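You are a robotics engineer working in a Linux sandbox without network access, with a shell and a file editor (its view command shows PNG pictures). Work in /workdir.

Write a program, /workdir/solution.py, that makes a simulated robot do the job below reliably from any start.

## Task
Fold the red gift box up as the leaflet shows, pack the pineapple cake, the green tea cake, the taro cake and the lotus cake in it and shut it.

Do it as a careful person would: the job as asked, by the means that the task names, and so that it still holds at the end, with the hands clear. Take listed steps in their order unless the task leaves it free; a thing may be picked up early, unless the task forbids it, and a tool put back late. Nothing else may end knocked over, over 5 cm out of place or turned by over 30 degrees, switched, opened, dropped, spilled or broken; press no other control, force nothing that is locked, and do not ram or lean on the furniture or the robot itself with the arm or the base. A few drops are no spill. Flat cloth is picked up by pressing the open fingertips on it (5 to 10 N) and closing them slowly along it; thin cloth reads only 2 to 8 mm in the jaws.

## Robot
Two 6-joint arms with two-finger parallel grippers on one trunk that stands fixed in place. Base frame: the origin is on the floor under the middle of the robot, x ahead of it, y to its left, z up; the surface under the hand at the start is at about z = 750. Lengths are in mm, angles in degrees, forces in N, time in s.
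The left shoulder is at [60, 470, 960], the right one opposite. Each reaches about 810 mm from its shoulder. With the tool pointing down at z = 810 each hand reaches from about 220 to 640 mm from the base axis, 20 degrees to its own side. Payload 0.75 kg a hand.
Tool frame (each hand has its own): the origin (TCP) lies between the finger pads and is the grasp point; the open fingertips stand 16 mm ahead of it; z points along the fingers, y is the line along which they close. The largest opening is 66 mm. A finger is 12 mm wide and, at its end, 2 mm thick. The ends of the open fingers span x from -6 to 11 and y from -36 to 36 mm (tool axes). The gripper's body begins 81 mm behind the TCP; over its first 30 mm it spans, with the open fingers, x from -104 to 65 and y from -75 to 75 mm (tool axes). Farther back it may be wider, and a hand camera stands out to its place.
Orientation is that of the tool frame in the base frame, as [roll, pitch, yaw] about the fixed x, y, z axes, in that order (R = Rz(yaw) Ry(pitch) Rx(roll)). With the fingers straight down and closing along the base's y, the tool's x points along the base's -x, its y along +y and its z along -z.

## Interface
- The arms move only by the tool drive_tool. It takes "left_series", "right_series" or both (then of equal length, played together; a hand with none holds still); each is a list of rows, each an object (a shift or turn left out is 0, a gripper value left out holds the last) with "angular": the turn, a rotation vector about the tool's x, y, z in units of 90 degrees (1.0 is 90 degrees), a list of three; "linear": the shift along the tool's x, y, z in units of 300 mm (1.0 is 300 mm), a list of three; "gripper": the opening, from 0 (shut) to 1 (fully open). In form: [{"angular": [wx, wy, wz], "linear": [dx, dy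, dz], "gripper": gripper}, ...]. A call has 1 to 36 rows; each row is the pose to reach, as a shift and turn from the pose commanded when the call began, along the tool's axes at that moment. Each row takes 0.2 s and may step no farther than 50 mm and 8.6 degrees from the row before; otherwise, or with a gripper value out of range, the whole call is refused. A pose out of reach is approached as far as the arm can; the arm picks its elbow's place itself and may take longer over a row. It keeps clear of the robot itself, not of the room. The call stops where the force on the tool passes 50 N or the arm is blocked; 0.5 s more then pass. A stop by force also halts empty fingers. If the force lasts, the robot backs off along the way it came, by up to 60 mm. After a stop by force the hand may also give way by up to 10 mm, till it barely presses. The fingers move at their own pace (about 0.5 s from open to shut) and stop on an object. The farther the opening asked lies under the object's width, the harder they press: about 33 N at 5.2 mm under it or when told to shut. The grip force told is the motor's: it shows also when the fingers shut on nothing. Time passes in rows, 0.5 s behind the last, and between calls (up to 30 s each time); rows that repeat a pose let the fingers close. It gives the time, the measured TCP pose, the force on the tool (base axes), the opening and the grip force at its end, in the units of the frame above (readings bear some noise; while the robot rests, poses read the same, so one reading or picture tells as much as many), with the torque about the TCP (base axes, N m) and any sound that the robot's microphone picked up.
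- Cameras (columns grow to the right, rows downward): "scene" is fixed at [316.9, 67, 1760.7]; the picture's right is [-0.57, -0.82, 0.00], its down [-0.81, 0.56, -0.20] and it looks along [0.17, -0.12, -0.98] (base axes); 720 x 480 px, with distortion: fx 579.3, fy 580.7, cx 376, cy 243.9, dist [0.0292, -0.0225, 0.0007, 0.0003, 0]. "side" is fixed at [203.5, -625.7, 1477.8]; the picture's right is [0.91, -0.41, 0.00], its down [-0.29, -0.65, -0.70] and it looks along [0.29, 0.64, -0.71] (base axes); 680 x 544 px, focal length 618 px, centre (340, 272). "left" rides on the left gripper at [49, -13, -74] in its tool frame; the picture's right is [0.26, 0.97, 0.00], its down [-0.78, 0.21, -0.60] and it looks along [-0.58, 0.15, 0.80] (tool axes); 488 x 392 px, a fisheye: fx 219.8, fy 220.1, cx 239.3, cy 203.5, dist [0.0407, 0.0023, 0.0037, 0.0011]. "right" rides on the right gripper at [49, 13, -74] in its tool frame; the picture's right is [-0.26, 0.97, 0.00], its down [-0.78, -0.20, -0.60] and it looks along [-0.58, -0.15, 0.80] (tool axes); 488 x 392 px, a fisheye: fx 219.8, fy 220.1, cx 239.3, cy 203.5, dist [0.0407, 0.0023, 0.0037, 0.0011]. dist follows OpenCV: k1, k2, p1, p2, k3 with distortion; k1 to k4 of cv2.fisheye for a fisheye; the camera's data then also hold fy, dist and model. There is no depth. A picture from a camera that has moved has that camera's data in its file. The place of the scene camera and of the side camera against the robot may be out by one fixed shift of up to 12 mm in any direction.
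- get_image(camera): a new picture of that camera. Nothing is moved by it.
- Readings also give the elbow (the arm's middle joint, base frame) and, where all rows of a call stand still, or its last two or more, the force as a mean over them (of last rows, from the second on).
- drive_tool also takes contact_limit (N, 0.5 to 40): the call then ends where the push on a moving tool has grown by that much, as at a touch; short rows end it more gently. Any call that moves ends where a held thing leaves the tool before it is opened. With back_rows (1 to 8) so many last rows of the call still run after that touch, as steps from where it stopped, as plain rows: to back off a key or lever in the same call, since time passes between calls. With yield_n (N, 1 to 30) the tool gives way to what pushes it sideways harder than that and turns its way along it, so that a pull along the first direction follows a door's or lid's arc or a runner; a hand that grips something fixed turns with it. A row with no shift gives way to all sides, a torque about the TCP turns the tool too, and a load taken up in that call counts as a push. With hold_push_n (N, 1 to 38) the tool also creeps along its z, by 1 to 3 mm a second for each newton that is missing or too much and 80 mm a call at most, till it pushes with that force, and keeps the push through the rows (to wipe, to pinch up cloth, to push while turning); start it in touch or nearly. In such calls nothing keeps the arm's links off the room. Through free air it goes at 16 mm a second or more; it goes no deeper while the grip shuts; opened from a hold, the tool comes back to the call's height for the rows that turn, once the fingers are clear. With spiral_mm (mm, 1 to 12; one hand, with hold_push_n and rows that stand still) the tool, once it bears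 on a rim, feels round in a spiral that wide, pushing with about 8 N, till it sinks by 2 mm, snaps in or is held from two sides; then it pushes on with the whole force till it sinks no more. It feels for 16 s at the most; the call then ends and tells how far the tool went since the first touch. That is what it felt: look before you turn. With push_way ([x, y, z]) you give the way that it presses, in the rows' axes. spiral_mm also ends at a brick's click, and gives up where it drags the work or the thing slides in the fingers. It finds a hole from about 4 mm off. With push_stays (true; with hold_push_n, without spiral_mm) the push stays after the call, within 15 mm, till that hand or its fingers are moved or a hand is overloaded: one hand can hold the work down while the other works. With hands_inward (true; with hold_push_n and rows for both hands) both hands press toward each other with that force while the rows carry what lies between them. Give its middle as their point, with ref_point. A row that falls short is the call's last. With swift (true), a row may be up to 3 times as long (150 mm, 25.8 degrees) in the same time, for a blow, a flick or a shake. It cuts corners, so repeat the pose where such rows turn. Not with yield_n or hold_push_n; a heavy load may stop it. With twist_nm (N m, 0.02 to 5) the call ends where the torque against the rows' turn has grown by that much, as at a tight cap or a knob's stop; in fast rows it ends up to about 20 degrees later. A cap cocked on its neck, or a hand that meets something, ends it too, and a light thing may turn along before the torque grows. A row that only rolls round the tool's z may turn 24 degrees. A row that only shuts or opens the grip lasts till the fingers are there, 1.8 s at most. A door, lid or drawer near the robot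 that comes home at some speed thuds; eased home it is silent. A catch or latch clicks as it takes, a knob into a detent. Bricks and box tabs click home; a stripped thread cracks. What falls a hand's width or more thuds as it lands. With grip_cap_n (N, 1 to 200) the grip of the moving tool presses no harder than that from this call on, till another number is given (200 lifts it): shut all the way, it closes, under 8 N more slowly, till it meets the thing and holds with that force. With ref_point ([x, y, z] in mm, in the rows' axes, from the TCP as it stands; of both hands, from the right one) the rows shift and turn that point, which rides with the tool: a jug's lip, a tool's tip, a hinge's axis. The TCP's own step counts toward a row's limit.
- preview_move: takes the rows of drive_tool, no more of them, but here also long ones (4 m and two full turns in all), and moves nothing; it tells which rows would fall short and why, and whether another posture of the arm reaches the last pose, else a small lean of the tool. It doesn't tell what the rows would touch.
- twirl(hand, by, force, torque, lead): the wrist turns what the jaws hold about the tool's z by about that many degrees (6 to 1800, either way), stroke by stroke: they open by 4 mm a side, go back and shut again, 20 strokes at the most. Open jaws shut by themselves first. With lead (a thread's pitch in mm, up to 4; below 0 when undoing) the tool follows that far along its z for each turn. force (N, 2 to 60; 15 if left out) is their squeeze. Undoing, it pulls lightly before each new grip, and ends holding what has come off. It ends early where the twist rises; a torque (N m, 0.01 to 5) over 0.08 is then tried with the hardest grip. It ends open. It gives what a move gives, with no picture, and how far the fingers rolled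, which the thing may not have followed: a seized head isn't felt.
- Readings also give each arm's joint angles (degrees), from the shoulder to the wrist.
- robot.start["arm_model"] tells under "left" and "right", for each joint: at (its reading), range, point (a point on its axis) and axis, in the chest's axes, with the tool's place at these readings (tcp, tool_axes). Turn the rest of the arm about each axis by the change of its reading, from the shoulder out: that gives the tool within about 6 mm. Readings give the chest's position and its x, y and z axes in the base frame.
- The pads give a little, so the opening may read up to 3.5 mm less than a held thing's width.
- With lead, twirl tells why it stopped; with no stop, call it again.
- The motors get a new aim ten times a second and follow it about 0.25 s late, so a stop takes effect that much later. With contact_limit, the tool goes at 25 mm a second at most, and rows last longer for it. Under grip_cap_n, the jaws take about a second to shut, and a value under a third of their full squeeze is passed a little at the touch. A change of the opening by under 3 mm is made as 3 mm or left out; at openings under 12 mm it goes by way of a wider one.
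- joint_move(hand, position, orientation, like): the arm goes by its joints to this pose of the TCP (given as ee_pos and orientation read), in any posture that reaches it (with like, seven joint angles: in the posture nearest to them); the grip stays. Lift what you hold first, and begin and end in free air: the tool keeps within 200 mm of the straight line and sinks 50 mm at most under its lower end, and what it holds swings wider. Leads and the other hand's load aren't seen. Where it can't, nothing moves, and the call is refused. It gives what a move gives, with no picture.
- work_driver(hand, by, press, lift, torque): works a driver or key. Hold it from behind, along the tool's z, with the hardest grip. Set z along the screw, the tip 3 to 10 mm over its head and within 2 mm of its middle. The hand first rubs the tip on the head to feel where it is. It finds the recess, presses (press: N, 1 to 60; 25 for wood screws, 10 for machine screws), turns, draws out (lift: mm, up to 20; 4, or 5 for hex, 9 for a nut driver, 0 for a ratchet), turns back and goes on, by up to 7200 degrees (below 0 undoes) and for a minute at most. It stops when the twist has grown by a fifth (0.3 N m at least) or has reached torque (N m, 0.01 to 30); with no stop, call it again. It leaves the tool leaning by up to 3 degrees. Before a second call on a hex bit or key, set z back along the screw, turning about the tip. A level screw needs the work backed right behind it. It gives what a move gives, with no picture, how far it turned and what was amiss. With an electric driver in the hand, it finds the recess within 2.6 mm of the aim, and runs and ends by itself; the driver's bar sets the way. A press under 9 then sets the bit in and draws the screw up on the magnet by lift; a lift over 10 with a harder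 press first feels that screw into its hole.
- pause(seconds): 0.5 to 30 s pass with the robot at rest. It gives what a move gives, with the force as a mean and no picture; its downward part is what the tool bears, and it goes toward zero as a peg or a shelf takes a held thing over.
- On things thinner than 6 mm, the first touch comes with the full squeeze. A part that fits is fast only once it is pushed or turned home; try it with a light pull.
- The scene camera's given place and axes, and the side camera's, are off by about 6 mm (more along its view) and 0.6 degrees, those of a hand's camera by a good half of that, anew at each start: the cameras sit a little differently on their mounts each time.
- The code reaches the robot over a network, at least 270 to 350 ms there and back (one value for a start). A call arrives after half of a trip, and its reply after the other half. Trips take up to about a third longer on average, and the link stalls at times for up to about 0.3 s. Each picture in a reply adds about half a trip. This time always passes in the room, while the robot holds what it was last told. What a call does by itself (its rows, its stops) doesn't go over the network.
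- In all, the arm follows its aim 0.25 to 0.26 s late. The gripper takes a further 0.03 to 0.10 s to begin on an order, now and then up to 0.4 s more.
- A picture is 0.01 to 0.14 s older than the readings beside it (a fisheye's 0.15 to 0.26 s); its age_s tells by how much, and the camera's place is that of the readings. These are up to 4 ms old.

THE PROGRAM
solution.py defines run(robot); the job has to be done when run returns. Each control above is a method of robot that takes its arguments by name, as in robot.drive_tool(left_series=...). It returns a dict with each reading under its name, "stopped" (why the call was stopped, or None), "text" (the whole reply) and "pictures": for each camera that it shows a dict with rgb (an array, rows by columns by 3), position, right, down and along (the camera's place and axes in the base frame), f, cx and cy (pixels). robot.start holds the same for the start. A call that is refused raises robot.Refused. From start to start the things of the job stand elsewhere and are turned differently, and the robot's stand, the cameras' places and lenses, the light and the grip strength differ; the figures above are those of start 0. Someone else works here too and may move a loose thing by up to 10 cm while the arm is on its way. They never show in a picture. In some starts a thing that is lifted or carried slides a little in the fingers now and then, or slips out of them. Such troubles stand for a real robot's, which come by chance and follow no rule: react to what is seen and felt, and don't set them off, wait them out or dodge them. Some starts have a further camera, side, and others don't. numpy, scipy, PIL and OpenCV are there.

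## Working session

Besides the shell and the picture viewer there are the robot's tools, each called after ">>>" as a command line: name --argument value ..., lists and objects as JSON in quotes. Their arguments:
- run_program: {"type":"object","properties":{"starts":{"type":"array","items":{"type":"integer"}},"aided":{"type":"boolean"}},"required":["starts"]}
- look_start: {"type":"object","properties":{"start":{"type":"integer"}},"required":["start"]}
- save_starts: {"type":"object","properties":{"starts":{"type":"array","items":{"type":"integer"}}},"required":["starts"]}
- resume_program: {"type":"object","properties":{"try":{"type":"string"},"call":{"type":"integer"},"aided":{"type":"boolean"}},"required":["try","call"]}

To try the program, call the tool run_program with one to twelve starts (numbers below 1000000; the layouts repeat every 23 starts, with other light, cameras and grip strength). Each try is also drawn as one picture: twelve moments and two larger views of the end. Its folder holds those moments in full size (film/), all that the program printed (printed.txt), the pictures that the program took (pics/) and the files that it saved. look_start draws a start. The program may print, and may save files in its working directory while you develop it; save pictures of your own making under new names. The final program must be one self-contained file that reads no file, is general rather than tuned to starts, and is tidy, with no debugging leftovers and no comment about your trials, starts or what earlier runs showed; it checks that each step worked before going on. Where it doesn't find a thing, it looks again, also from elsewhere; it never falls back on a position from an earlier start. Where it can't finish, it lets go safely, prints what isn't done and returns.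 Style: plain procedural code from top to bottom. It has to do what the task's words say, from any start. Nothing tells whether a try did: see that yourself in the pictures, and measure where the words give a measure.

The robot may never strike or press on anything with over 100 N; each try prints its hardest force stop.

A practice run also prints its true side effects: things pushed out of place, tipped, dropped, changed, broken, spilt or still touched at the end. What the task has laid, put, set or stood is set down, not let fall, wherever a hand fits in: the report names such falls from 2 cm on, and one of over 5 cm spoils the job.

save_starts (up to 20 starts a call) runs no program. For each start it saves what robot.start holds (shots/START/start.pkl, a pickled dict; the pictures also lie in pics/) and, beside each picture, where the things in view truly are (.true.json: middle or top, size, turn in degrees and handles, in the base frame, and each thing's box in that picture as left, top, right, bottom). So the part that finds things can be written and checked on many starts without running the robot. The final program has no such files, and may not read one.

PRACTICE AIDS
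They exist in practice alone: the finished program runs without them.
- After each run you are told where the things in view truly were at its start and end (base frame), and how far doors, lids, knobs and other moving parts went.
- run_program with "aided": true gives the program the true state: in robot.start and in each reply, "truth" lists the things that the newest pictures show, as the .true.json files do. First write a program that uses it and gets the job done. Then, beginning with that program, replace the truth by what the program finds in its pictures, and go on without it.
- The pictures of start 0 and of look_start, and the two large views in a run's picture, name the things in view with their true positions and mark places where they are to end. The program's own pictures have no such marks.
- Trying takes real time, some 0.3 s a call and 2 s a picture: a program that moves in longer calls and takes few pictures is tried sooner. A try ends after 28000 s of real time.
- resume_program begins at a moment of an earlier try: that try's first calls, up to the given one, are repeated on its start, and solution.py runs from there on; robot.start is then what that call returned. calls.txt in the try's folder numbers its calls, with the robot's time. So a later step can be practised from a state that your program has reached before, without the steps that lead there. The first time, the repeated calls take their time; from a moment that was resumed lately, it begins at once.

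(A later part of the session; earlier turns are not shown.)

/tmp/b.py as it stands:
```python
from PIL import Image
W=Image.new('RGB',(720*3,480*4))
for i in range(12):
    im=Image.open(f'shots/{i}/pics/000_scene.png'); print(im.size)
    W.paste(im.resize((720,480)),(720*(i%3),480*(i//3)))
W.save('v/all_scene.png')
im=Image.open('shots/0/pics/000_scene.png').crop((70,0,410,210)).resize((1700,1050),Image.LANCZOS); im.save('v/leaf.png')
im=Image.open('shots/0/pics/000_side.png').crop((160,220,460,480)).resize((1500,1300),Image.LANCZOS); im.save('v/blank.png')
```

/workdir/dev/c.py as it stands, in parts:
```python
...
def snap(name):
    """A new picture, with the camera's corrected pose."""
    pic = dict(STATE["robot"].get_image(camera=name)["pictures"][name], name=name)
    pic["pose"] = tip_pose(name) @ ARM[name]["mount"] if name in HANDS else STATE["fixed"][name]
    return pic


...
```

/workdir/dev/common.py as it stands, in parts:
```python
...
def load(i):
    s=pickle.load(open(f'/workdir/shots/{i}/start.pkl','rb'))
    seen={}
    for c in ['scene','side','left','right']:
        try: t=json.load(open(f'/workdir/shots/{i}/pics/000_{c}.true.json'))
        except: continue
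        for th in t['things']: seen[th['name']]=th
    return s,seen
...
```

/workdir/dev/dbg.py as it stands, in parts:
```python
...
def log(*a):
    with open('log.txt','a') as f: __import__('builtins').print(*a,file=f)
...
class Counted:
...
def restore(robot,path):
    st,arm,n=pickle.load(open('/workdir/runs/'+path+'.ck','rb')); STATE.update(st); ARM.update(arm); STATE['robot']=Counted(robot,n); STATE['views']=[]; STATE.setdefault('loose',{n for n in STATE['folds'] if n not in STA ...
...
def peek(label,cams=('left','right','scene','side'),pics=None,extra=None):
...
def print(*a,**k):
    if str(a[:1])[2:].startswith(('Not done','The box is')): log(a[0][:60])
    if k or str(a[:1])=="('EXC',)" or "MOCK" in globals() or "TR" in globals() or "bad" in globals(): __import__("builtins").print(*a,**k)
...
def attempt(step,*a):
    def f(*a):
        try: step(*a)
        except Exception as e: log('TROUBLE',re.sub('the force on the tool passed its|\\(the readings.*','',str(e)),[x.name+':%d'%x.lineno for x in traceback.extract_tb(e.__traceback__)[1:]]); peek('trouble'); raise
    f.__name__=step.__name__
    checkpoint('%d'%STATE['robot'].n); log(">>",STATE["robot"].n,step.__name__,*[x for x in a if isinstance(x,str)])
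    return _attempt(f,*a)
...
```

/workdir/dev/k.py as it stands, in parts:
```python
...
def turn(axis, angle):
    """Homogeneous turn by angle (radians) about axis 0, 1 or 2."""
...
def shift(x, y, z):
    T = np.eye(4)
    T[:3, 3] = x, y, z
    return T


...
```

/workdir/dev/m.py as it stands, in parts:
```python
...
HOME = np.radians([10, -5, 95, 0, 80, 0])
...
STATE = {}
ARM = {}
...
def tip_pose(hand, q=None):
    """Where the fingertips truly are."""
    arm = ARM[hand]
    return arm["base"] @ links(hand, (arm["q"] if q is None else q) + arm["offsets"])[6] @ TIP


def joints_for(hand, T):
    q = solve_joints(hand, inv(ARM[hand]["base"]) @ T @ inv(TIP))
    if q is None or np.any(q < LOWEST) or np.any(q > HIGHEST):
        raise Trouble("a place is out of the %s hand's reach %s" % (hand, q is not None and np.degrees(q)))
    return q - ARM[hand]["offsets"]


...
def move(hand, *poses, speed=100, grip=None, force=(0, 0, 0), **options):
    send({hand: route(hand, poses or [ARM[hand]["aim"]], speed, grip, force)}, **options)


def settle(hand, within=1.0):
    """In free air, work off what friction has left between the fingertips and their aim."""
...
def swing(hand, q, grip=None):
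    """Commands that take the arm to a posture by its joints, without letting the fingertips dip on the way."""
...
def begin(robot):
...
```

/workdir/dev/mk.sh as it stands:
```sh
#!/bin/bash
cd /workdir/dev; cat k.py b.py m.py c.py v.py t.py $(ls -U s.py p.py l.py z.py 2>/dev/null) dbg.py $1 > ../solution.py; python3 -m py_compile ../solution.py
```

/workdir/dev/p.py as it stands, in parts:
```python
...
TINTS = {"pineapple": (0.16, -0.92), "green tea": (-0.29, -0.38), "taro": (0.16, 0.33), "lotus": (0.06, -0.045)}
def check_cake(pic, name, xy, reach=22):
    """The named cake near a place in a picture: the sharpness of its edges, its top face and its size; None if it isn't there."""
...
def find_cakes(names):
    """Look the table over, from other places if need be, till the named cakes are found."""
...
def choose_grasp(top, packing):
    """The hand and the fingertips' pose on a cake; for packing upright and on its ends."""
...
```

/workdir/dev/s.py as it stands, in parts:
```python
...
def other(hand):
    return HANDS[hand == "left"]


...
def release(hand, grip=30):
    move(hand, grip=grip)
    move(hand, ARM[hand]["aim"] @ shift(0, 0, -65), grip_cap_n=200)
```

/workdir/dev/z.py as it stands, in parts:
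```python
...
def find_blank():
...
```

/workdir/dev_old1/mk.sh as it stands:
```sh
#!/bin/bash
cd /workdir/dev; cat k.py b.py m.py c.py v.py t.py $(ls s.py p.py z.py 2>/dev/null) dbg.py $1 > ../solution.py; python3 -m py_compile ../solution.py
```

```bash
cd /workdir/dev && cat m.py dbg.py
```

```text
# ---------------------------------------------------------------- moving the arms

TIP = shift(2.5, 0, 16)
MASSES = [(1, 0.79, [20, 0, 226]), (2, 0.32, [0, 0, 106]), (3, 0.41, [0, 0, 251]), (4, 0.12, [0, 0, 47]),
          (5, 0.85, [-17, 0, 109])]
STIFFNESS = np.array([75.0, 340.0, 270.0, 70.0, 90.0, 15.0])
SAG = np.radians([0, 0.145, 0.09, 0.4, 0.3, 0])
DRAG = np.radians([0.16, 0.33, 0.42, 0.2, 0.2, 0.25])
DRAG_BY_LOAD = np.radians([0, 0.058, 0, 0, 0, 0])
HOME = np.radians([10, -5, 95, 0, 80, 0])
LOWEST = np.radians([-100, -95, 16, -160, 7, -165])
HIGHEST = np.radians([120, 67, 170, 160, 120, 165])

STATE = {}
ARM = {}


class Trouble(Exception):
    """A step could not be done."""


def jacobian(hand, q, point=None, frames=None):
    """Shift (mm) and turn of a point on the arm for each radian of each joint."""
    frames = frames or links(hand, q)
    point = (frames[6] @ TIP)[:3, 3] if point is None else point
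    lines = np.array([frames[i][:3, 1] if i in (1, 2, 4) else -SIDE[hand] * frames[i][:3, 2] for i in range(6)])
    return np.c_[np.cross(lines, point - np.array([F[:3, 3] for F in frames[:6]])), lines].T


def weight_torque(hand, q):
    frames = links(hand, q)
    return sum(-9.81e-3 * mass * jacobian(hand, q, apply(frames[k], at), frames)[2] * (np.arange(6) <= k)
               for k, mass, at in MASSES)


def tip_pose(hand, q=None):
    """Where the fingertips truly are."""
    arm = ARM[hand]
    return arm["base"] @ links(hand, (arm["q"] if q is None else q) + arm["offsets"])[6] @ TIP


def joints_for(hand, T):
    q = solve_joints(hand, inv(ARM[hand]["base"]) @ T @ inv(TIP))
    if q is None or np.any(q < LOWEST) or np.any(q > HIGHEST):
        raise Trouble("a place is out of the %s hand's reach %s" % (hand, q is not None and np.degrees(q)))
    return q - ARM[hand]["offsets"]


def note(reply):
    STATE["reply"] = reply
    for hand in HANDS:
        q = read_joints(reply, hand)
        miss = read_pose(reply, hand)[:3, 3] - links(hand, q)[6][:3, 3]
        J = jacobian(hand, q)[:3]
        ARM[hand]["q"] = q + J.T @ np.linalg.solve(J @ J.T + 1e4 * np.eye(3), miss)
    return reply


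def jump(hand, q):
    """Go to a posture by the joints. This also makes the commanded pose known again."""
    T = links(hand, q)[6]
    note(STATE["robot"].joint_move(hand=hand, position=T[:3, 3].tolist(),
                                   orientation=Rot.from_matrix(T[:3, :3]).as_euler("xyz", degrees=True).tolist()))
    ARM[hand].update(command=T, wanted=q, aim=tip_pose(hand, q), lean=np.zeros(6), trim=np.zeros(6), force=np.zeros(3),
                     guessed=False)


def command_for(hand, T, force):
    """The pose to command so that the soft arm, with its sag and friction, gets to T and pushes there."""
    arm = ARM[hand]
    q = joints_for(hand, T)
    load = weight_torque(hand, q)
    arm["lean"] = np.clip(arm["lean"] + (q - arm["wanted"]) / np.radians(0.1), -1, 1)
    arm.update(wanted=q, aim=T, force=force)
    push = jacobian(hand, q)[:3].T @ force / 1000 / STIFFNESS
    return links(hand, q - SAG * load + arm["lean"] * (DRAG + DRAG_BY_LOAD * np.abs(load)) + push + arm["trim"])[6]


def blend(A, B, t):
    step = untwist(inv(A) @ B)
    return A @ twist(step * t)


def send(commands, **options):
    """Play lists of (commanded pose, opening), one list a hand. Card that gives way in the jaws doesn't end them."""
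    count = max(len(rows) for rows in commands.values())
    queue = [{hand: rows[min(i, len(rows) - 1)] for hand, rows in commands.items()} for i in range(count)]
    while queue:
        part, series = [], {hand + "_series": [] for hand in queue[0]}
        last = {hand: ARM[hand]["command"] for hand in queue[0]}
        while queue and len(part) < 36:
            steps = [untwist(inv(last[hand]) @ queue[0][hand][0]) for hand in last]
            n = 1 + int(max(max(np.linalg.norm(v[:3]) / 45, np.linalg.norm(v[3:]) / np.radians(8)) for v in steps))
            row = {hand: (blend(last[hand], T, 1 / n), grip) for hand, (T, grip) in queue[0].items()}
            ways = {hand: untwist(inv(ARM[hand]["command"]) @ row[hand][0]) / np.repeat([300, np.pi / 2], 3) for hand in last}
            if max(np.linalg.norm(v.reshape(2, 3), axis=1).max() for v in ways.values()) > 0.97:
                break
            for hand, v in ways.items():
                series[hand + "_series"].append({"linear": v[:3].tolist(), "angular": v[3:].tolist(), "gripper": float(row[hand][1] / 66)})
                last[hand] = row[hand][0]
            part.append(row)
            queue = queue[n == 1:]
        reply = note(STATE["robot"].drive_tool(**series, **options))
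        STATE["heard"] += [line for line in reply["text"].splitlines() if "click" in line]
        for hand in last:
            ARM[hand]["command"], ARM[hand]["grip"] = part[-1][hand]
        if reply["stopped"]:
            held = {hand: (arm["command"], arm["grip"]) for hand, arm in ARM.items()}
            for hand, arm in ARM.items():
                arm.update(command=links(hand, arm["q"] - SAG * weight_torque(hand, arm["q"]))[6], guessed=True)
            slip = re.search(r"row (\d+).*held thing left", reply["stopped"])
            if STATE["carrying"] or not slip:
                raise Trouble(reply["stopped"])
            queue = [{**held, **row} for row in part[int(slip[1]) - 1:] + queue]


def route(hand, poses, speed=100, grip=None, force=(0, 0, 0)):
    """Commands along straight lines through the given fingertip poses, at a speed in mm/s."""
    arm = ARM[hand]
    poses = [arm["aim"]] + list(poses)
    steps = [untwist(inv(A) @ B) for A, B in zip(poses, poses[1:])]
    ends = np.cumsum([max(np.linalg.norm(v[:3]), 120 * np.linalg.norm(v[3:]), 1e-6) for v in steps])
    n = max(2, int(np.ceil(ends[-1] / (0.2 * speed))))
    marks = np.linspace(0, ends[-1], n + 1)[1:]
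    if ends[-1] / n > 5:
        marks = np.r_[marks[:-1], ends[-1] - np.array([0.35, 0.08, 0]) * ends[-1] / n]
    before, rows = arm["force"], []
    for k, t in enumerate(np.interp(marks, np.r_[0, ends], np.arange(len(poses)))):
        i = min(int(t), len(steps) - 1)
        push = before + (np.asarray(force) - before) * min(1, (k + 1) / 2)
        rows.append((command_for(hand, blend(poses[i], poses[i + 1], t - i), push), arm["grip"] if grip is None else grip))
    return rows


def move(hand, *poses, speed=100, grip=None, force=(0, 0, 0), **options):
    send({hand: route(hand, poses or [ARM[hand]["aim"]], speed, grip, force)}, **options)


def settle(hand, within=1.0):
    """In free air, work off what friction has left between the fingertips and their aim."""
    arm = ARM[hand]
    for _ in range(3):
        if np.linalg.norm(tip_pose(hand)[:3, 3] - arm["aim"][:3, 3]) < within:
            break
        miss = arm["wanted"] - arm["q"]
        off = np.abs(miss) * np.linalg.norm(jacobian(hand, arm["q"])[:3], axis=0) > 0.4 * within
        behind = off & (miss * arm["lean"] > 0) & (np.abs(arm["lean"]) > 0.9)
        arm["trim"] = np.clip(arm["trim"] + np.where(behind, miss, 0), -0.01, 0.01)
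        arm["lean"] = np.where(off, np.sign(miss), arm["lean"])
        move(hand)


def swing(hand, q, grip=None):
    """Commands that take the arm to a posture by its joints, without letting the fingertips dip on the way."""
    start = ARM[hand]["wanted"]
    poses = [tip_pose(hand, between) for between in np.linspace(start, q, 2 + int(np.max(np.abs(q - start)) / np.radians(5)))]
    lowest = min(poses[0][2, 3], poses[-1][2, 3], 900)
    ARM[hand]["trim"] = np.zeros(6)
    return route(hand, [shift(0, 0, max(0, lowest - T[2, 3])) @ T for T in poses[1:]], 170, grip)


def straight(hand, T):
    """Poses on the straight line to T, turned the way round that the wrist can go."""
    ends = ARM[hand]["aim"][:3, 3], T[:3, 3]
    postures = np.linspace(ARM[hand]["wanted"], joints_for(hand, T), 9)
    return [pose(tip_pose(hand, q)[:3, :3], p) for q, p in zip(postures, np.linspace(*ends, 9))]


def recover():
    """Let go, draw both hands back from whatever they touch, and take up the home posture."""
    for hand in HANDS:
        ARM[hand].update(wanted=ARM[hand]["q"], aim=tip_pose(hand), force=np.zeros(3))
    if STATE["carrying"]:
        (hand, T), STATE["carrying"] = STATE["carrying"], None
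        with contextlib.suppress(Trouble, STATE["robot"].Refused):
            if note(STATE["robot"].pause(seconds=2.5))[hand + "_grip_width"] > 15:
                move(hand, shift(0, 0, 75 + (T - tip_pose(hand))[2, 3]) @ tip_pose(hand))
                move(hand, *straight(hand, shift(0, 0, 75) @ T), T)
    widths = {hand: STATE["reply"][hand + "_grip_width"] for hand in HANDS}
    for back in (0, 70):
        for hand in HANDS:
            with contextlib.suppress(Trouble, STATE["robot"].Refused):
                T = ARM[hand]["aim"]
                if T[2, 3] < 960:
                    move(hand, shift(0, 0, 2 + back / 3) @ T @ shift(0, 0, -back), grip=min(66, widths[hand] + 22) * (widths[hand] > 0.7))
    for hand in HANDS:
        jump(hand, HOME)
    send({hand: swing(hand, HOME, 66) for hand in HANDS}, grip_cap_n=200)


def begin(robot):
    STATE.update(robot=robot, heard=[], fixed={}, views=[], folds=dict(FLAT), loose=set(), cakes={}, carrying=None)
    for hand in HANDS:
        mount = inv(read_pose(robot.start, hand) @ TIP) @ camera_pose(robot.start["pictures"][hand])
        ARM[hand] = dict(base=np.eye(4), offsets=np.zeros(6), given_mount=mount, mount=mount, grip=66.0)
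    for name in ("scene", "side"):
        if name in robot.start["pictures"]:
            STATE["fixed"][name] = camera_pose(robot.start["pictures"][name])
    for hand in HANDS:
        jump(hand, HOME)

# ---- debug helpers
import pickle, time, traceback
def log(*a):
    with open('log.txt','a') as f: __import__('builtins').print(*a,file=f)
np.set_printoptions(suppress=True,linewidth=200,precision=1)
SHORT={'front wall':'front','back wall':'back','lid':'lid','tuck flap':'tuck'}
for _s,_n in (('right','+'),('left','-')):
    for _a,_b in (('outer wall','outer'),('wall top','top'),('inner wall','inner'),('front ear','fear'),('back ear','bear'),('lid wing','wing')): SHORT[_s+' '+_a]=_b+_n
class Counted:
    def __init__(s,r,n=0): s.r=r; s.n=n; s.start=r.start; s.truth={}; s.Refused=getattr(r,"Refused",KeyError)
    def __getattr__(s,k):
        def f(**kw):
            s.n+=1; r=getattr(s.r,k)(**kw)
            if k in('drive_tool','joint_move','pause'):
                for l in r['text'].splitlines():
                    if not l.startswith(('clock','left_','right_','chest','left joints allow','right joints allow','stops so far')): log('   !',s.n,l)
            if k=='get_image':
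                for t in r.get('truth',[]): s.truth[t['name']]=t
            return r
        return f
def checkpoint(name):
    st={k:v for k,v in STATE.items() if k not in('robot','views','pics')}
    pickle.dump((st,ARM,STATE['robot'].n),open(name+'.ck','wb')); name.isdigit() or log("CHECKPOINT",name,"call",STATE["robot"].n)
def restore(robot,path):
    st,arm,n=pickle.load(open('/workdir/runs/'+path+'.ck','rb')); STATE.update(st); ARM.update(arm); STATE['robot']=Counted(robot,n); STATE['views']=[]; STATE.setdefault('loose',{n for n in STATE['folds'] if n not in STATE.get('latched',[]) and n[:3]!='top'}); STATE['folds']={**FLAT,**STATE['folds']}; STATE['carrying']=False; STATE['talk']=0; [a.setdefault('guessed',False) for a in ARM.values()]
_k=[0]; _last={}
def peek(label,cams=('left','right','scene','side'),pics=None,extra=None):
    rb=STATE['robot']; ims=[]
    if not pics: rb.truth={}; pics=[snap(c) for c in cams if c in HANDS or c in STATE['fixed']]
    pics=[{k:v for k,v in p.items() if k not in('red','even','votes')} for p in pics]
    for p in pics:
        im=p['rgb']; c=p['name']
        if c not in HANDS:
            m=apply(inv(p['pose'])@STATE['box'],[0,30,50]); u=project(p,m); s=400/(p['f']*400/m[2])
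            im=cv2.warpAffine(im,np.array([[s,0,240-s*u[0]],[0,s,196-s*u[1]]]),(480,392),flags=cv2.INTER_CUBIC)
        ims.append((255*(im/255.)**0.7).astype(np.uint8))
    im=np.ascontiguousarray(np.hstack(ims)); cv2.putText(im,'%d %s'%(_k[0],label),(5,20),0,0.7,(0,0,255),2)
    cv2.imwrite('pk%02d.png'%_k[0],im[...,::-1])
    T=rb.truth; b=T.get('red gift box')
    pickle.dump((pics,T,{k:v for k,v in STATE.items() if k in('box','folds')},{h:(tip_pose(h),ARM[h]['q'],ARM[h]['grip']) for h in HANDS},extra),open('pk%02d.pkl'%_k[0],'wb'))
    log('#%d %s:'%(_k[0],label),' '.join('%s=%.0f'%x for x in sorted((SHORT[n[13:]],t['now']) for n,t in T.items() if 'now' in t and abs(t['now']-_last.get(n,0))>1.5)), '| box',b and '%d %d %d %d t%d'%(*b['centre'],b['yaw'],b['tilt'])); _k[0]+=1
    _last.update({n:t['now'] for n,t in T.items() if 'now' in t and abs(t['now']-_last.get(n,0))>1.5})
def where(h,label=''):
    with open('wh.pkl','ab') as f: pickle.dump((h,label,solve_joints(h,ARM[h]['command']),ARM[h]['q'],STATE['reply'][h+'_contact_force'],STATE['reply'][h+'_torque']),f)
    B=STATE['box']; r=STATE['reply']
    log('  ',label,h[0],'at',(inv(B)@tip_pose(h))[:3,3],'aim',(inv(B)@ARM[h]['aim'])[:3,3],'F',np.array(r[h+'_contact_force'])@B[:3,:3],'w',r[h+'_grip_width'])
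def print(*a,**k):
    if str(a[:1])[2:].startswith(('Not done','The box is')): log(a[0][:60])
    if k or str(a[:1])=="('EXC',)" or "MOCK" in globals() or "TR" in globals() or "bad" in globals(): __import__("builtins").print(*a,**k)
real_run=run
def run(robot):
    try: main(robot)
    except Exception: log(traceback.format_exc()[-700:]); print('EXC')
    checkpoint('end')
_look=look
def look(*s):
    if 'MOCK' in globals():
        send({h:swing(h,watching(h),66) for h in HANDS}); return 1
    rb=STATE['robot']; rb.truth={}; before=(STATE['box'],dict(STATE['folds'])); t0=time.process_time(); r=_look(*s); B=STATE['box']
    log('look %.2f (%.0fs) box'%(r,time.process_time()-t0),B[:3,3],'%.1f'%np.degrees(np.arctan2(B[1,0],B[0,0])),'moved',untwist(inv(before[0])@B)[[0,1,5]]*[1,1,57.3],' '.join('%s=%.0f'%(n,a) for n,a in sorted(STATE['folds'].items()) if abs(a)>2))
    peek('look',pics=STATE['pics'],extra=(before,s)); return r
_send0=send
def send(commands,**o):
    k=STATE.get('talk')
    if not k: return _send0(commands,**o)
    n=max(map(len,commands.values()))
    for i in range(0,n,k):
        _send0({h:r[min(i,len(r)-1):i+k] for h,r in commands.items()},**o)
        for h in commands: where(h)
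        if STATE.get('cams'): peek('t',STATE['cams'])
def traced(f,show=lambda r:''):
    def g(*a,**k):
        r=f(*a,**k); log('>',f.__name__,*[x for x in a if isinstance(x,str)],show(r),'call',STATE['robot'].n); return r
    g.__name__=f.__name__; return g
_attempt=attempt
def attempt(step,*a):
    def f(*a):
        try: step(*a)
        except Exception as e: log('TROUBLE',re.sub('the force on the tool passed its|\\(the readings.*','',str(e)),[x.name+':%d'%x.lineno for x in traceback.extract_tb(e.__traceback__)[1:]]); peek('trouble'); raise
    f.__name__=step.__name__
    checkpoint('%d'%STATE['robot'].n); log(">>",STATE["robot"].n,step.__name__,*[x for x in a if isinstance(x,str)])
    return _attempt(f,*a)
survey=traced(survey,str)
def cake_err(name,fit):
    t=STATE['robot'].truth.get(name+' cake')
    if not fit: return 'None'
    if not t: return str(fit[0][:2,3])
    return '%s err %s %.0f %s'%(fit[0][:2,3].round(),fit[0][:2,3]-t['centre'][:2],(np.degrees(np.arctan2(fit[0][1,0],fit[0][0,0]))-t['yaw']+90)%180-90,'' if fit[1]==FACES[0] else fit[1])
def lean(p): return {k:v for k,v in p.items() if k not in('red','even','votes')}
_find_cakes=find_cakes
def find_cakes(names):
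    t=time.process_time(); pics=_find_cakes(names)
    log('found (%.0fs, %d pics)'%(time.process_time()-t,len(pics)),*[n[0]+cake_err(n,STATE['cakes'][n]) for n in names])
    pickle.dump(([lean(p) for p in pics],STATE['box'],STATE['robot'].truth),open('over%d.pkl'%STATE['robot'].n,'wb')); return pics
_check_cake=check_cake
def check_cake(pic,name,xy,reach=22):
    r=_check_cake(pic,name,xy,reach)
    if reach==22:
        log('  near',name,cake_err(name,r and r[1:])); pickle.dump((lean(pic),name,xy,STATE['box'],STATE['robot'].truth),open('near%d.pkl'%STATE['robot'].n,'wb'))
    return r
_latch=latch_side
def latch_side(hand,n):
    log('>> w',STATE['reply'][hand+'_grip_width']); _latch(hand,n)
```

```bash
cd /workdir/runs/110_start5 && sed -n 1,22p log.txt | cut -c1-200; grep -n "near\|lotus" log.txt | cut -c1-160; ls pics | sed -n 1,200p | tr '\n' ' ' | cut -c1-1800; ls film
```

```text
>> 2 find_blank
> survey {'left': np.int64(8), 'right': np.int64(8), 'scene': np.int64(1), 'side': np.int64(1)} call 44
>> 44 clear_bench
found (6s, 8 pics) p[470. 275.] err [-3.  -0.8] 1  g[385. 321.] err [-1.4 -3. ] 0  t[ 288. -253.] err [ 1.3 -0. ] 1  l[ 538. -143.] err [ 0.6 -0.5] 0 
>> 54 park taro
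  near taro [ 289. -255.] err [ 1.8 -1.8] 1 
>> 68 park lotus
  near lotus [ 537. -143.] err [ 0.2 -0.2] 0 
   ! 82 heard: crack
>> 83 place_blank
look 0.83 (0s) box [327.7  11.9 753.5] -95.5 moved [ 0.  -0.1 -0. ] 
#0 look:  | box 327 13 754 -96 t0
>> 89 drag_blank
look 0.83 (0s) box [368.1   9.4 753.5] -164.7 moved [-6.1 20.6 15.3] 
#1 look:  | box 367 11 754 -165 t0
>> 100 drag_blank
look 0.83 (0s) box [364.9  28.  753.5] -175.2 moved [-2.9  2.   4.8] 
#2 look:  | box 364 30 754 -175 t0
>> 111 raise_walls
>> 111 work_front left
look 0.83 (0s) box [365.   28.1 753.5] -175.2 moved [-0.2 -0.1 -0. ] front=25
#3 look: front=25 | box 364 30 754 -175 t0
6:  near taro [ 289. -255.] err [ 1.8 -1.8] 1 
7:>> 68 park lotus
8:  near lotus [ 537. -143.] err [ 0.2 -0.2] 0 
72:  near taro [ 337. -331.] err [-0.4  1.4] 0 
75:>> 381 pack lotus
76:  near lotus [ 456. -336.] err [0.2 0.3] 0 
77:TROUBLE the lotus cake isn't in the fingers ['pack:1396', 'pick:1357']
80:>> 430 pack lotus
81:  near lotus [ 453. -326.] err [-3.5 10.6] -2 (33.0, 22.0, 54.0)
82:  near lotus [ 454. -326.] err [-3.2 10.9] -1 (33.0, 22.0, 54.0)
83:TROUBLE the lotus cake isn't in the fingers ['pack:1396', 'pick:1357']
86:>> 482 pack lotus
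87:  near lotus [ 453. -326.] err [-4.4 10.8] -6 (33.0, 22.0, 54.0)
88:  near lotus [ 454. -326.] err [-3.3 10.5] -2 (33.0, 22.0, 54.0)
89:TROUBLE the lotus cake isn't in the fingers ['pack:1396', 'pick:1357']
92:>> 529 pack lotus
93:  near lotus [ 453. -328.] err [-4.4  9.1] -4 (33.0, 22.0, 54.0)
94:  near lotus [ 453. -325.] err [-3.5 11.6] 0 (33.0, 22.0, 54.0)
95:TROUBLE the lotus cake isn't in the fingers ['pack:1396', 'pick:1357']
98:TROUBLE the lotus cake isn't packed ['pack_cakes:1705']
000_left.json 000_left.png 000_right.json 000_right.png 000_scene.json 000_scene.png 000_side.json 000_side.png 003_scene.json 003_scene.png 004_side.json 004_side.png 005_scene.json 005_scene.png 006_side.json 006_side.png 010_left.json 010_left.png 012_left.json 012_left.png 015_left.json 015_left.png 017_left.json 017_left.png 020_left.json 020_left.png 022_left.json 022_left.png 025_left.json 025_left.png 027_left.json 027_left.png 034_right.json 034_right.png 037_right.json 037_right.png 039_right.json 039_right.png 042_right.json 042_right.png 044_right.json 044_right.png 047_right.json 047_right.png 049_right.json 049_right.png 052_right.json 052_right.png 058_left.json 058_left.png 059_right.json 059_right.png 060_scene.json 060_scene.png 061_side.json 061_side.png 063_left.json 063_left.png 064_right.json 064_right.png 065_scene.json 065_scene.png 066_side.json 066_side.png 070_right.json 070_right.png 087_right.json 087_right.png 106_left.json 106_left.png 107_right.json 107_right.png 108_scene.json 108_scene.png 109_side.json 109_side.png 118_left.json 118_left.png 119_right.json 119_right.png 120_scene.json 120_scene.png 121_side.json 121_side.png 130_left.json 130_left.png 131_right.json 131_right.png 132_scene.json 132_scene.png 133_side.json 133_side.png 150_left.json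 150_left.png 151_right.json 151_right.png 152_scene.json 152_scene.png 153_side.json 153_side.png 165_left.json 165_left.png 166_right.json 166_right.png 167_scene.json 167_scene.png 168_side.json 168_side.png 184_left.json 184_left.png 185_right.json 185_right.png 186_scene.json 186_scene.png 187_side.json 187_side.png 203_left.json 203_left.png 204_right.json 204_right.png 205_scene.json 205_scene.png 206_side.json 206_side.png 218_left.json 218_left.png 219_right.json 219_right.png 220_sc
00_0s.png
01_97s.png
02_206s.png
03_399s.png
04_584s.png
05_730s.png
06_847s.png
07_912s.png
08_966s.png
09_1015s.png
10_1039s.png
11_1061s.png
```

```bash
cd /workdir/dev && grep -n "grip_cap_n" k.py b.py m.py c.py v.py t.py s.py p.py l.py z.py; grep -n -A9 "^def release" *.py | grep -v "_v\|_y" | head -30
```

```text
m.py:190:    send({hand: swing(hand, HOME, 66) for hand in HANDS}, grip_cap_n=200)
s.py:271:            move(hand, force=-6 * UP, grip_cap_n=squeeze)
s.py:279:    move(hand, grip=0, grip_cap_n=16)
s.py:345:    move(hand, ARM[hand]["aim"] @ shift(0, 0, -65), grip_cap_n=200)
p.py:157:    move(hand, grip=0, grip_cap_n=2)
p.py:214:    move(hand, over, near @ over, grip_cap_n=200)
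s.py:343:def release(hand, grip=30):
s.py-344-    move(hand, grip=grip)
s.py-345-    move(hand, ARM[hand]["aim"] @ shift(0, 0, -65), grip_cap_n=200)
--
--
--
```

```bash
cd /workdir; grep -l "crack" runs/*/log.txt; for f in $(grep -l "crack" runs/*/log.txt); do echo $f; grep -B3 crack $f | cut -c1-200; done; cat dev/e30.py dev/e31.py dev/e32.py
```

```text
runs/097_start5/log.txt
runs/098_start5/log.txt
runs/110_start5/log.txt
runs/097_start5/log.txt
#18 look:  | box 317 -75 754 119 t0
>> 395 pack lotus
  near lotus [ 460. -335.] err [0.6 0.3] 0 
   ! 402 heard: crack
runs/098_start5/log.txt
> survey {'left': np.int64(8), 'right': np.int64(8), 'scene': np.int64(1), 'side': np.int64(1)} call 44
found (4s, 8 pics) p[470. 274.] err [-2.9 -1.8] 1  g[386. 322.] err [ 0.3 -1.6] 1  t[ 288. -253.] err [ 1.3 -0. ] 1  l[ 538. -143.] err [ 0.6 -0.5] 0 
  near pineapple [473. 276.] err [ 0.  -0.1] 0 
   ! 70 heard: crack
pineapple True 2:2.3/51.8 :2.5/51.8 :2.7/51.8 5:5.1/49.3 5.5:4.4/49.3 6:4.6/49.3 6.5:4.6/49.3 7:4.4/49.3 8:5.2/48.4 9:8.4/45.3 CRACK
  near green tea [386. 326.] err [0.4 2.1] 0 
   ! 98 heard: crack
green tea True 3:4.0/52.2 :3.7/52.2 :4.0/52.2 5:3.6/52.2 5.5:4.0/52.2 6:3.4/52.2 6.5:6.8/50.9 7:6.2/50.9 8:6.8/50.9 9:7.7/50.2 10:6.7/50.2 12:9.4/47.8 CRACK
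  near taro [ 289. -255.] err [ 1.8 -1.8] 1 
   ! 122 heard: crack
runs/110_start5/log.txt
  near taro [ 289. -255.] err [ 1.8 -1.8] 1 
>> 68 park lotus
  near lotus [ 537. -143.] err [ 0.2 -0.2] 0 
   ! 82 heard: crack
RUN='097_start8/650'
_s1=send
def main(robot):
    global send
    restore(robot,RUN)
    def send(c,**o):
        st=[f.name for f in traceback.extract_stack()]
        on='press_lid' in st and 'left' in c
        STATE['talk']=3*on; STATE['cams']=('left','right','scene','side')
        _s1(c,**o)
        if len(c)==2 or 'press_lid' in st and not on: where('left'); where('right'); peek('s',STATE['cams'])
    attempt(work_lid)
def main(robot):
    restore(robot,'097_start8/650' if abs(robot.start['clock']-1322)<6 else '097_start11/626'); log(robot.start['clock'])
    attempt(shut_lid)
def st(l):
    r=STATE['reply']
    for h in HANDS:
        q=ARM[h]['q']; J=jacobian(h,q,links(h,q)[6][:3,3]); B=STATE['box']
        log(l,h[0],(inv(B)@tip_pose(h))[:3,3],'lag',np.degrees(solve_joints(h,ARM[h]['command'])-read_joints(r,h)),'F',r[h+'_contact_force'],r[h+'_torque'],r[h+'_grip_width'],r[h+'_finger_force'])
def main(robot):
    restore(robot,'097_start8/650')
    hold_tray(); lead_tuck(); st('lead')
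    move('right'); move('right',shift(0,-60,70)@ARM['right']['aim']); st('away')
    for k in range(4):
        move("left", ARM["left"]["aim"] @ shift(0, 0, -15), speed=40); st(k)
        peek('b',('left','right'))
    log(STATE['robot'].get_image(camera='left')['text'][-300:])
```

```bash
cd /workdir/dev && cat > e33.py <<'E'
_s1=send
def st(h,l=''):
    r=STATE['reply']; log(l,STATE['robot'].n,'tip',tip_pose(h)[:3,3],'aim',ARM[h]['aim'][:3,3],'zdir',tip_pose(h)[:3,2]*10,'w',r[h+'_grip_width'],'f',r[h+'_finger_force'],'F',r[h+'_contact_force'])
def main(robot):
    global send
    restore(robot,'110_start5/68')
    def send(c,**o):
        _s1(c,**o); st('right',str(o)+str([r[1] for r in c['right'][-1:]]))
    log(STATE['box'][2,3])
    attempt(park,'lotus')
    peek('x',('right',))
E
./mk.sh e33.py
```

```text
(no output)
```

>>> resume_program --try "110_start5" --call 68 --aided true

```text
start 5: the program ran to its end; ended at 156 s after 15 calls; force stops 0; side effects: cake lotus broken; picture: runs/111_start5/film.png
truly, at the start (base frame, mm): red gift box middle [327.0, 13.0, 754.0], turned -96.0 degrees; pineapple cake middle [473.0, 276.0, 763.0], turned 3.0 degrees; red gift box inside top [331.0, 13.0, 755.0], turned -96.0 degrees; green tea cake middle [386.0, 324.0, 763.0], turned -165.0 degrees; taro cake middle [287.0, -253.0, 763.0], turned 47.0 degrees; lotus cake middle [537.0, -143.0, 763.0], turned 50.0 degrees; red gift box right outer wall middle [316.0, -101.0, 754.0], turned to -0.0 degrees (shut 90.0, open 0.0); red gift box right wall top middle [313.0, -131.0, 754.0], turned to 0.0 degrees (shut 90.0, open 0.0); red gift box right back ear middle [395.0, -102.0, 754.0], turned to 0.0 degrees (shut 90.0, open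 0.0); red gift box right inner wall middle [310.0, -160.0, 754.0], turned to 0.0 degrees (shut 90.0, open 0.0); red gift box right front ear middle [237.0, -87.0, 754.0], turned to -0.0 degrees (shut 90.0, open 0.0); red gift box back wall middle [407.0, 5.0, 754.0], turned to -0.0 degrees (shut 90.0, open 0.0); red gift box right lid wing middle [477.0, -98.0, 754.0], turned to 0.0 degrees (shut 90.0, open 0.0); red gift box front wall middle [247.0, 21.0, 754.0], turned to 0.0 degrees (shut 90.0, open 0.0); red gift box lid middle [486.0, -2.0, 754.0], turned to -0.0 degrees (shut 90.0, open 0.0); red gift box left wall top middle [341.0, 157.0, 754.0], turned to 0.0 degrees (shut 90.0, open 0.0)
truly, at the end (base frame, mm): red gift box middle [327.0, 13.0, 754.0], turned -96.0 degrees; pineapple cake middle [473.0, 276.0, 763.0], turned 3.0 degrees; red gift box inside top [331.0, 13.0, 755.0], turned -96.0 degrees; green tea cake middle [386.0, 324.0, 763.0], turned -165.0 degrees; taro cake middle [337.0, -332.0, 763.0], turned 48.0 degrees; lotus cake middle [458.0, -335.0, 763.0], turned 50.0 degrees; red gift box right inner wall middle [310.0, -160.0, 754.0], turned to 0.0 degrees (shut 90.0, open 0.0); red gift box right lid wing middle [477.0, -98.0, 754.0], turned to 0.0 degrees (shut 90.0, open 0.0); red gift box right back ear middle [395.0, -102.0, 754.0], turned to 0.0 degrees (shut 90.0, open 0.0); red gift box right wall top middle [313.0, -131.0, 754.0], turned to 0.0 degrees (shut 90.0, open 0.0); red gift box right outer wall middle [316.0, -101.0, 754.0], turned to -0.0 degrees (shut 90.0, open 0.0); red gift box lid middle [486.0, -2.0, 754.0], turned to -0.0 degrees (shut 90.0, open 0.0); red gift box right front ear middle [237.0, -87.0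, 754.0], turned to -0.0 degrees (shut 90.0, open 0.0); red gift box tuck flap middle [560.0, -9.0, 754.0], turned to -0.0 degrees (shut 90.0, open 0.0); red gift box back wall middle [407.0, 5.0, 754.0], turned to -0.0 degrees (shut 90.0, open 0.0); red gift box left inner wall middle [344.0, 187.0, 754.0], turned to 0.0 degrees (shut 90.0, open 0.0)
truly, parts that move: red gift box right outer wall turns from 90 (shut) to 0 (open) degrees: -0 at the start, -0 to -0 on the way, -0 at the end; red gift box right wall top turns from 90 (shut) to 0 (open) degrees: 0 at the start, 0 to 0 on the way, 0 at the end; red gift box right back ear turns from 90 (shut) to 0 (open) degrees: 0 at the start, 0 to 0 on the way, 0 at the end; red gift box right inner wall turns from 90 (shut) to 0 (open) degrees: 0 at the start, 0 to 0 on the way, 0 at the end; red gift box right front ear turns from 90 (shut) to 0 (open) degrees: -0 at the start, -0 to -0 on the way, -0 at the end; red gift box back wall turns from 90 (shut) to 0 (open) degrees: -0 at the start, -0 to -0 on the way, -0 at the end; red gift box right lid wing turns from 90 (shut) to 0 (open) degrees: 0 at the start, 0 to 0 on the way, 0 at the end; red gift box front wall turns from 90 (shut) to 0 (open) degrees: 0 at the start, 0 to 0 on the way, 0 at the end
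```

```bash
cd /workdir/runs && cat 111*/log.txt | cut -c1-220
```

```text
753.4790976239117
>> 68 park lotus
{}[66] 69 tip [ 536.2 -142.6  842.9] aim [ 537.6 -143.5  841.5] zdir [ -0.   0. -10.] w 66.0 f 0.0 F [-3.0, -2.7, 0.1]
{}[66] 70 tip [ 537.2 -143.7  840.9] aim [ 537.6 -143.5  841.5] zdir [ -0.   0. -10.] w 66.0 f 0.1 F [2.1, 1.5, 1.5]
  near lotus [ 538. -144.] err [ 1.  -0.8] 0 
{}[66] 72 tip [ 538.1 -143.2  790.6] aim [ 538.  -143.8  789.5] zdir [ -0.    0.1 -10. ] w 66.0 f 0.0 F [0.9, 2.0, 2.2]
{}[66] 73 tip [ 536.9 -144.   787.8] aim [ 538.  -143.8  789.5] zdir [ -0.  -0. -10.] w 66.0 f 0.0 F [3.1, 1.2, 1.5]
{}[66] 74 tip [ 538.  -143.8  790.1] aim [ 538.  -143.8  789.5] zdir [ -0.  -0. -10.] w 66.0 f 0.1 F [-9.4, -6.1, 0.7]
{}[66] 75 tip [ 537.1 -144.3  759.5] aim [ 538.  -143.8  761.5] zdir [ -0.  -0. -10.] w 66.0 f 0.1 F [-1.4, -0.5, 1.6]
{}[66] 76 tip [ 537.9 -143.6  760.7] aim [ 538.  -143.8  761.5] zdir [ -0.  -0. -10.] w 66.0 f 0.0 F [-8.2, -5.0, 1.6]
   ! 77 heard: crack
{'grip_cap_n': 2}[0] 77 tip [ 538.4 -144.   761. ] aim [ 538.  -143.8  761.5] zdir [  0.   -0.1 -10. ] w 28.1 f 0.8 F [-7.1, -5.0, 0.7]
{}[0] 78 tip [ 538.2 -143.5  795.3] aim [ 538.  -143.8  795.5] zdir [  0.1  -0.  -10. ] w 26.4 f 3.6 F [7.0, 3.4, -1.9]
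{}[0] 79 tip [ 458.9 -335.3  793.6] aim [ 460.  -335.   795.5] zdir [ -0.   -0.1 -10. ] w 26.4 f 3.3 F [5.9, 1.7, -3.4]
{}[0] 80 tip [ 458.6 -335.4  760.6] aim [ 460.  -335.   761.5] zdir [ -0.  -0. -10.] w 26.4 f 3.6 F [-1.6, -0.7, 3.6]
{}[66] 81 tip [ 459.7 -335.4  760.5] aim [ 460.  -335.   761.5] zdir [ -0.  -0. -10.] w 66.0 f 0.0 F [2.2, 0.4, 1.7]
{'grip_cap_n': 200}[66] 82 tip [ 460.3 -336.5  824.4] aim [ 460.  -335.   826.5] zdir [ -0.   -0.1 -10. ] w 66.0 f 0.1 F [0.2, -0.3, -4.0]
#0 x:  | box 327 13 754 -96 t0
CHECKPOINT end call 83
```

```bash
cd /workdir/runs && for f in 098_*/log.txt; do echo $f; grep -v "near\|survey\|found\|>>" $f | cut -c1-260; done; cd ../dev; ls e2[5-9].py; cat e29.py
```

```text
098_start13/log.txt
pineapple True 2:3.1/53.0 :3.4/53.0 :2.9/53.0 5:3.5/52.8 5.5:4.1/52.8 6:4.6/52.8 6.5:6.2/52.4 7:6.2/52.4 8:6.9/52.4 9:9.0/51.9 10:9.2/51.9 12:12.0/51.7 14:14.4/51.1 17:14.5/51.1 20:17.1/50.0
green tea True 3:3.4/53.4 :3.0/53.4 :3.4/53.4 5:3.6/53.4 5.5:4.3/53.2 6:4.1/53.2 6.5:6.7/52.8 7:6.4/52.8 8:6.9/52.8 9:9.1/52.4 10:8.9/52.4 12:11.7/52.2 14:13.9/52.1 17:14.7/52.1 20:18.1/51.7
taro True 4.5:4.4/52.8 :4.5/52.8 :4.2/52.8 5:4.1/52.8 5.5:4.7/52.8 6:4.1/52.8 6.5:4.7/52.8 7:4.3/52.8 8:6.7/52.4 9:7.6/52.2 10:9.6/51.9 12:11.7/51.7 14:14.1/51.1 17:14.2/51.1 20:18.6/50.5
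lotus True 3:2.0/53.4 :2.1/53.4 :2.0/53.4 5:6.0/52.6 5.5:5.4/52.6 6:6.0/52.6 6.5:5.3/52.6 7:6.4/52.6 8:6.8/52.2 9:8.6/51.9 10:8.7/51.9 12:11.4/51.7 14:14.6/51.1 17:14.6/51.1 20:16.3/49.8
CHECKPOINT end call 170
098_start5/log.txt
   ! 70 heard: crack
pineapple True 2:2.3/51.8 :2.5/51.8 :2.7/51.8 5:5.1/49.3 5.5:4.4/49.3 6:4.6/49.3 6.5:4.6/49.3 7:4.4/49.3 8:5.2/48.4 9:8.4/45.3 CRACK
   ! 98 heard: crack
green tea True 3:4.0/52.2 :3.7/52.2 :4.0/52.2 5:3.6/52.2 5.5:4.0/52.2 6:3.4/52.2 6.5:6.8/50.9 7:6.2/50.9 8:6.8/50.9 9:7.7/50.2 10:6.7/50.2 12:9.4/47.8 CRACK
   ! 122 heard: crack
taro True 4.5:5.7/49.4 :4.7/49.1 :5.1/49.1 5:4.5/49.1 5.5:5.2/49.1 6:5.2/49.1 6.5:4.8/49.1 7:4.6/49.1 8:5.1/47.6 CRACK
lotus True 3:4.3/50.4 :5.1/50.4 a place is out of the right hand's reach [37.2 69.  22.  -0.False
CHECKPOINT end call 151
e25.py
e26.py
e27.py
e28.py
e29.py
RUN='097_start5/343'
def main(robot):
    restore(robot,RUN)
    poses = {hand: tool([80 * s, 0, 63], [-0.87 * s, 0, -0.5], -UP) @ shift(0, 0, 14) for hand, s in SIDE.items()}
    send({hand: swing(hand, joints_for(hand, shift(0, 0, 30) @ T), 0) for hand, T in poses.items()})
    for f in (4,10,16,22,30):
        send({hand: route(hand, [T], 30) + route(hand, [T], force=-f/2 * UP) + 3 * route(hand, [T], force=-f * UP)[-1:] for hand, T in poses.items()})
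        for h in HANDS: where(h,f)
        peek('p%d'%f,('left','right','scene'))
        send({hand: route(hand, [T]) + route(hand, [shift(0, 0, 20) @ T]) for hand, T in poses.items()})
        peek('up',('left','right'))
    look()
```

```bash
cd /workdir/runs && python3 -c "
import pickle,cv2,numpy as np
ims=[]
for f in ['110_start5/near71.pkl','110_start5/near384.pkl','110_start5/near435.pkl','110_start5/near533.pkl']:
    p=pickle.load(open(f,'rb'))[0]['rgb']; ims.append(cv2.resize(p[60:260,140:340],None,fx=2,fy=2,interpolation=cv2.INTER_CUBIC))
cv2.imwrite('/workdir/v/m.png',np.hstack(ims)[...,::-1])
"; ls 110_start5/near*
```

```text
110_start5/near354.pkl
110_start5/near384.pkl
110_start5/near435.pkl
110_start5/near437.pkl
110_start5/near485.pkl
110_start5/near487.pkl
110_start5/near533.pkl
110_start5/near535.pkl
110_start5/near57.pkl
110_start5/near71.pkl
```

View /workdir/v/m.png

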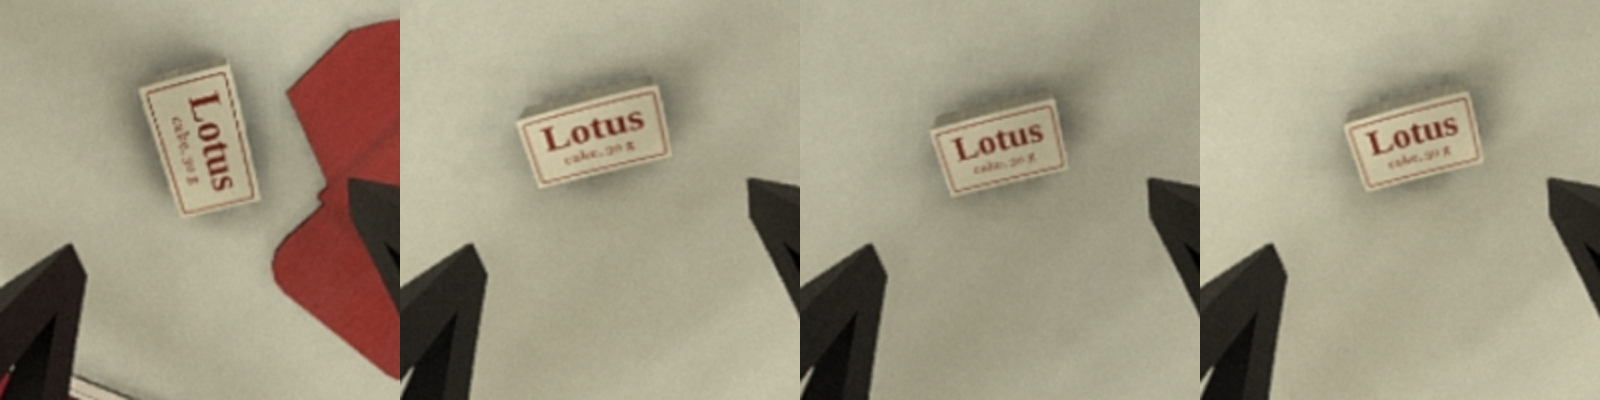

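```bash
cd /workdir/dev && cat > e34.py <<'E'
def main(robot):
    begin(Counted(robot)); find_blank(); find_cakes(TINTS)
    for k,name in enumerate(TINTS):
        top,size=STATE['cakes'][name]
        c=choose_grasp(top,k%2==0) or choose_grasp(top,False)
        if not c: continue
        hand,grasp=c
        above = top @ grasp @ shift(0, 0, -80)
        send({hand: swing(hand, joints_for(hand, above), 66), other(hand): swing(other(hand), HOME)})
        settle(hand, 2)
        fit = check_cake(snap(hand), name, top[:2, 3])
        if not fit: continue
        seen = fit[1] @ turn(2, np.pi * (fit[1][:2, 0] @ top[:2, 0] < 0))
        move(hand, seen @ grasp @ shift(0, 0, -28)); settle(hand); move(hand, seen @ grasp, speed=40); settle(hand)
        w=np.abs(grasp[:2, 1]) @ size[:2]; out=[]
        cap=(2,200,200,2)[k]
        for d in (0,0.5,1,1.5,2,2.5,1,0.5):
            move(hand,grip=w+4,grip_cap_n=cap); move(hand,grip=w-d,grip_cap_n=cap); r=STATE['reply']; move(hand); r2=STATE['reply']
            out.append('%.1f:%.1f/%.1f,%.1f'%(d,r[hand+'_grip_width'],r[hand+'_finger_force'],r2[hand+'_finger_force']))
        log(name,'%.0f'%w,cap,*out)
        release(hand,66)
E
./mk.sh e34.py; python3 - <<'E'
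import json,glob,collections
c=collections.Counter()
for f in glob.glob('/workdir/shots/*/pics/*scene.true.json'):
    d=json.load(open(f))
    d=d if isinstance(d,list) else d.get('things',d)
    for t in d:
        if 'cake' in t['name']: c[tuple(t['size'])]+=1
print(c)
E
```

```text
Counter({(54.0, 33.0, 22.0): 104})
```

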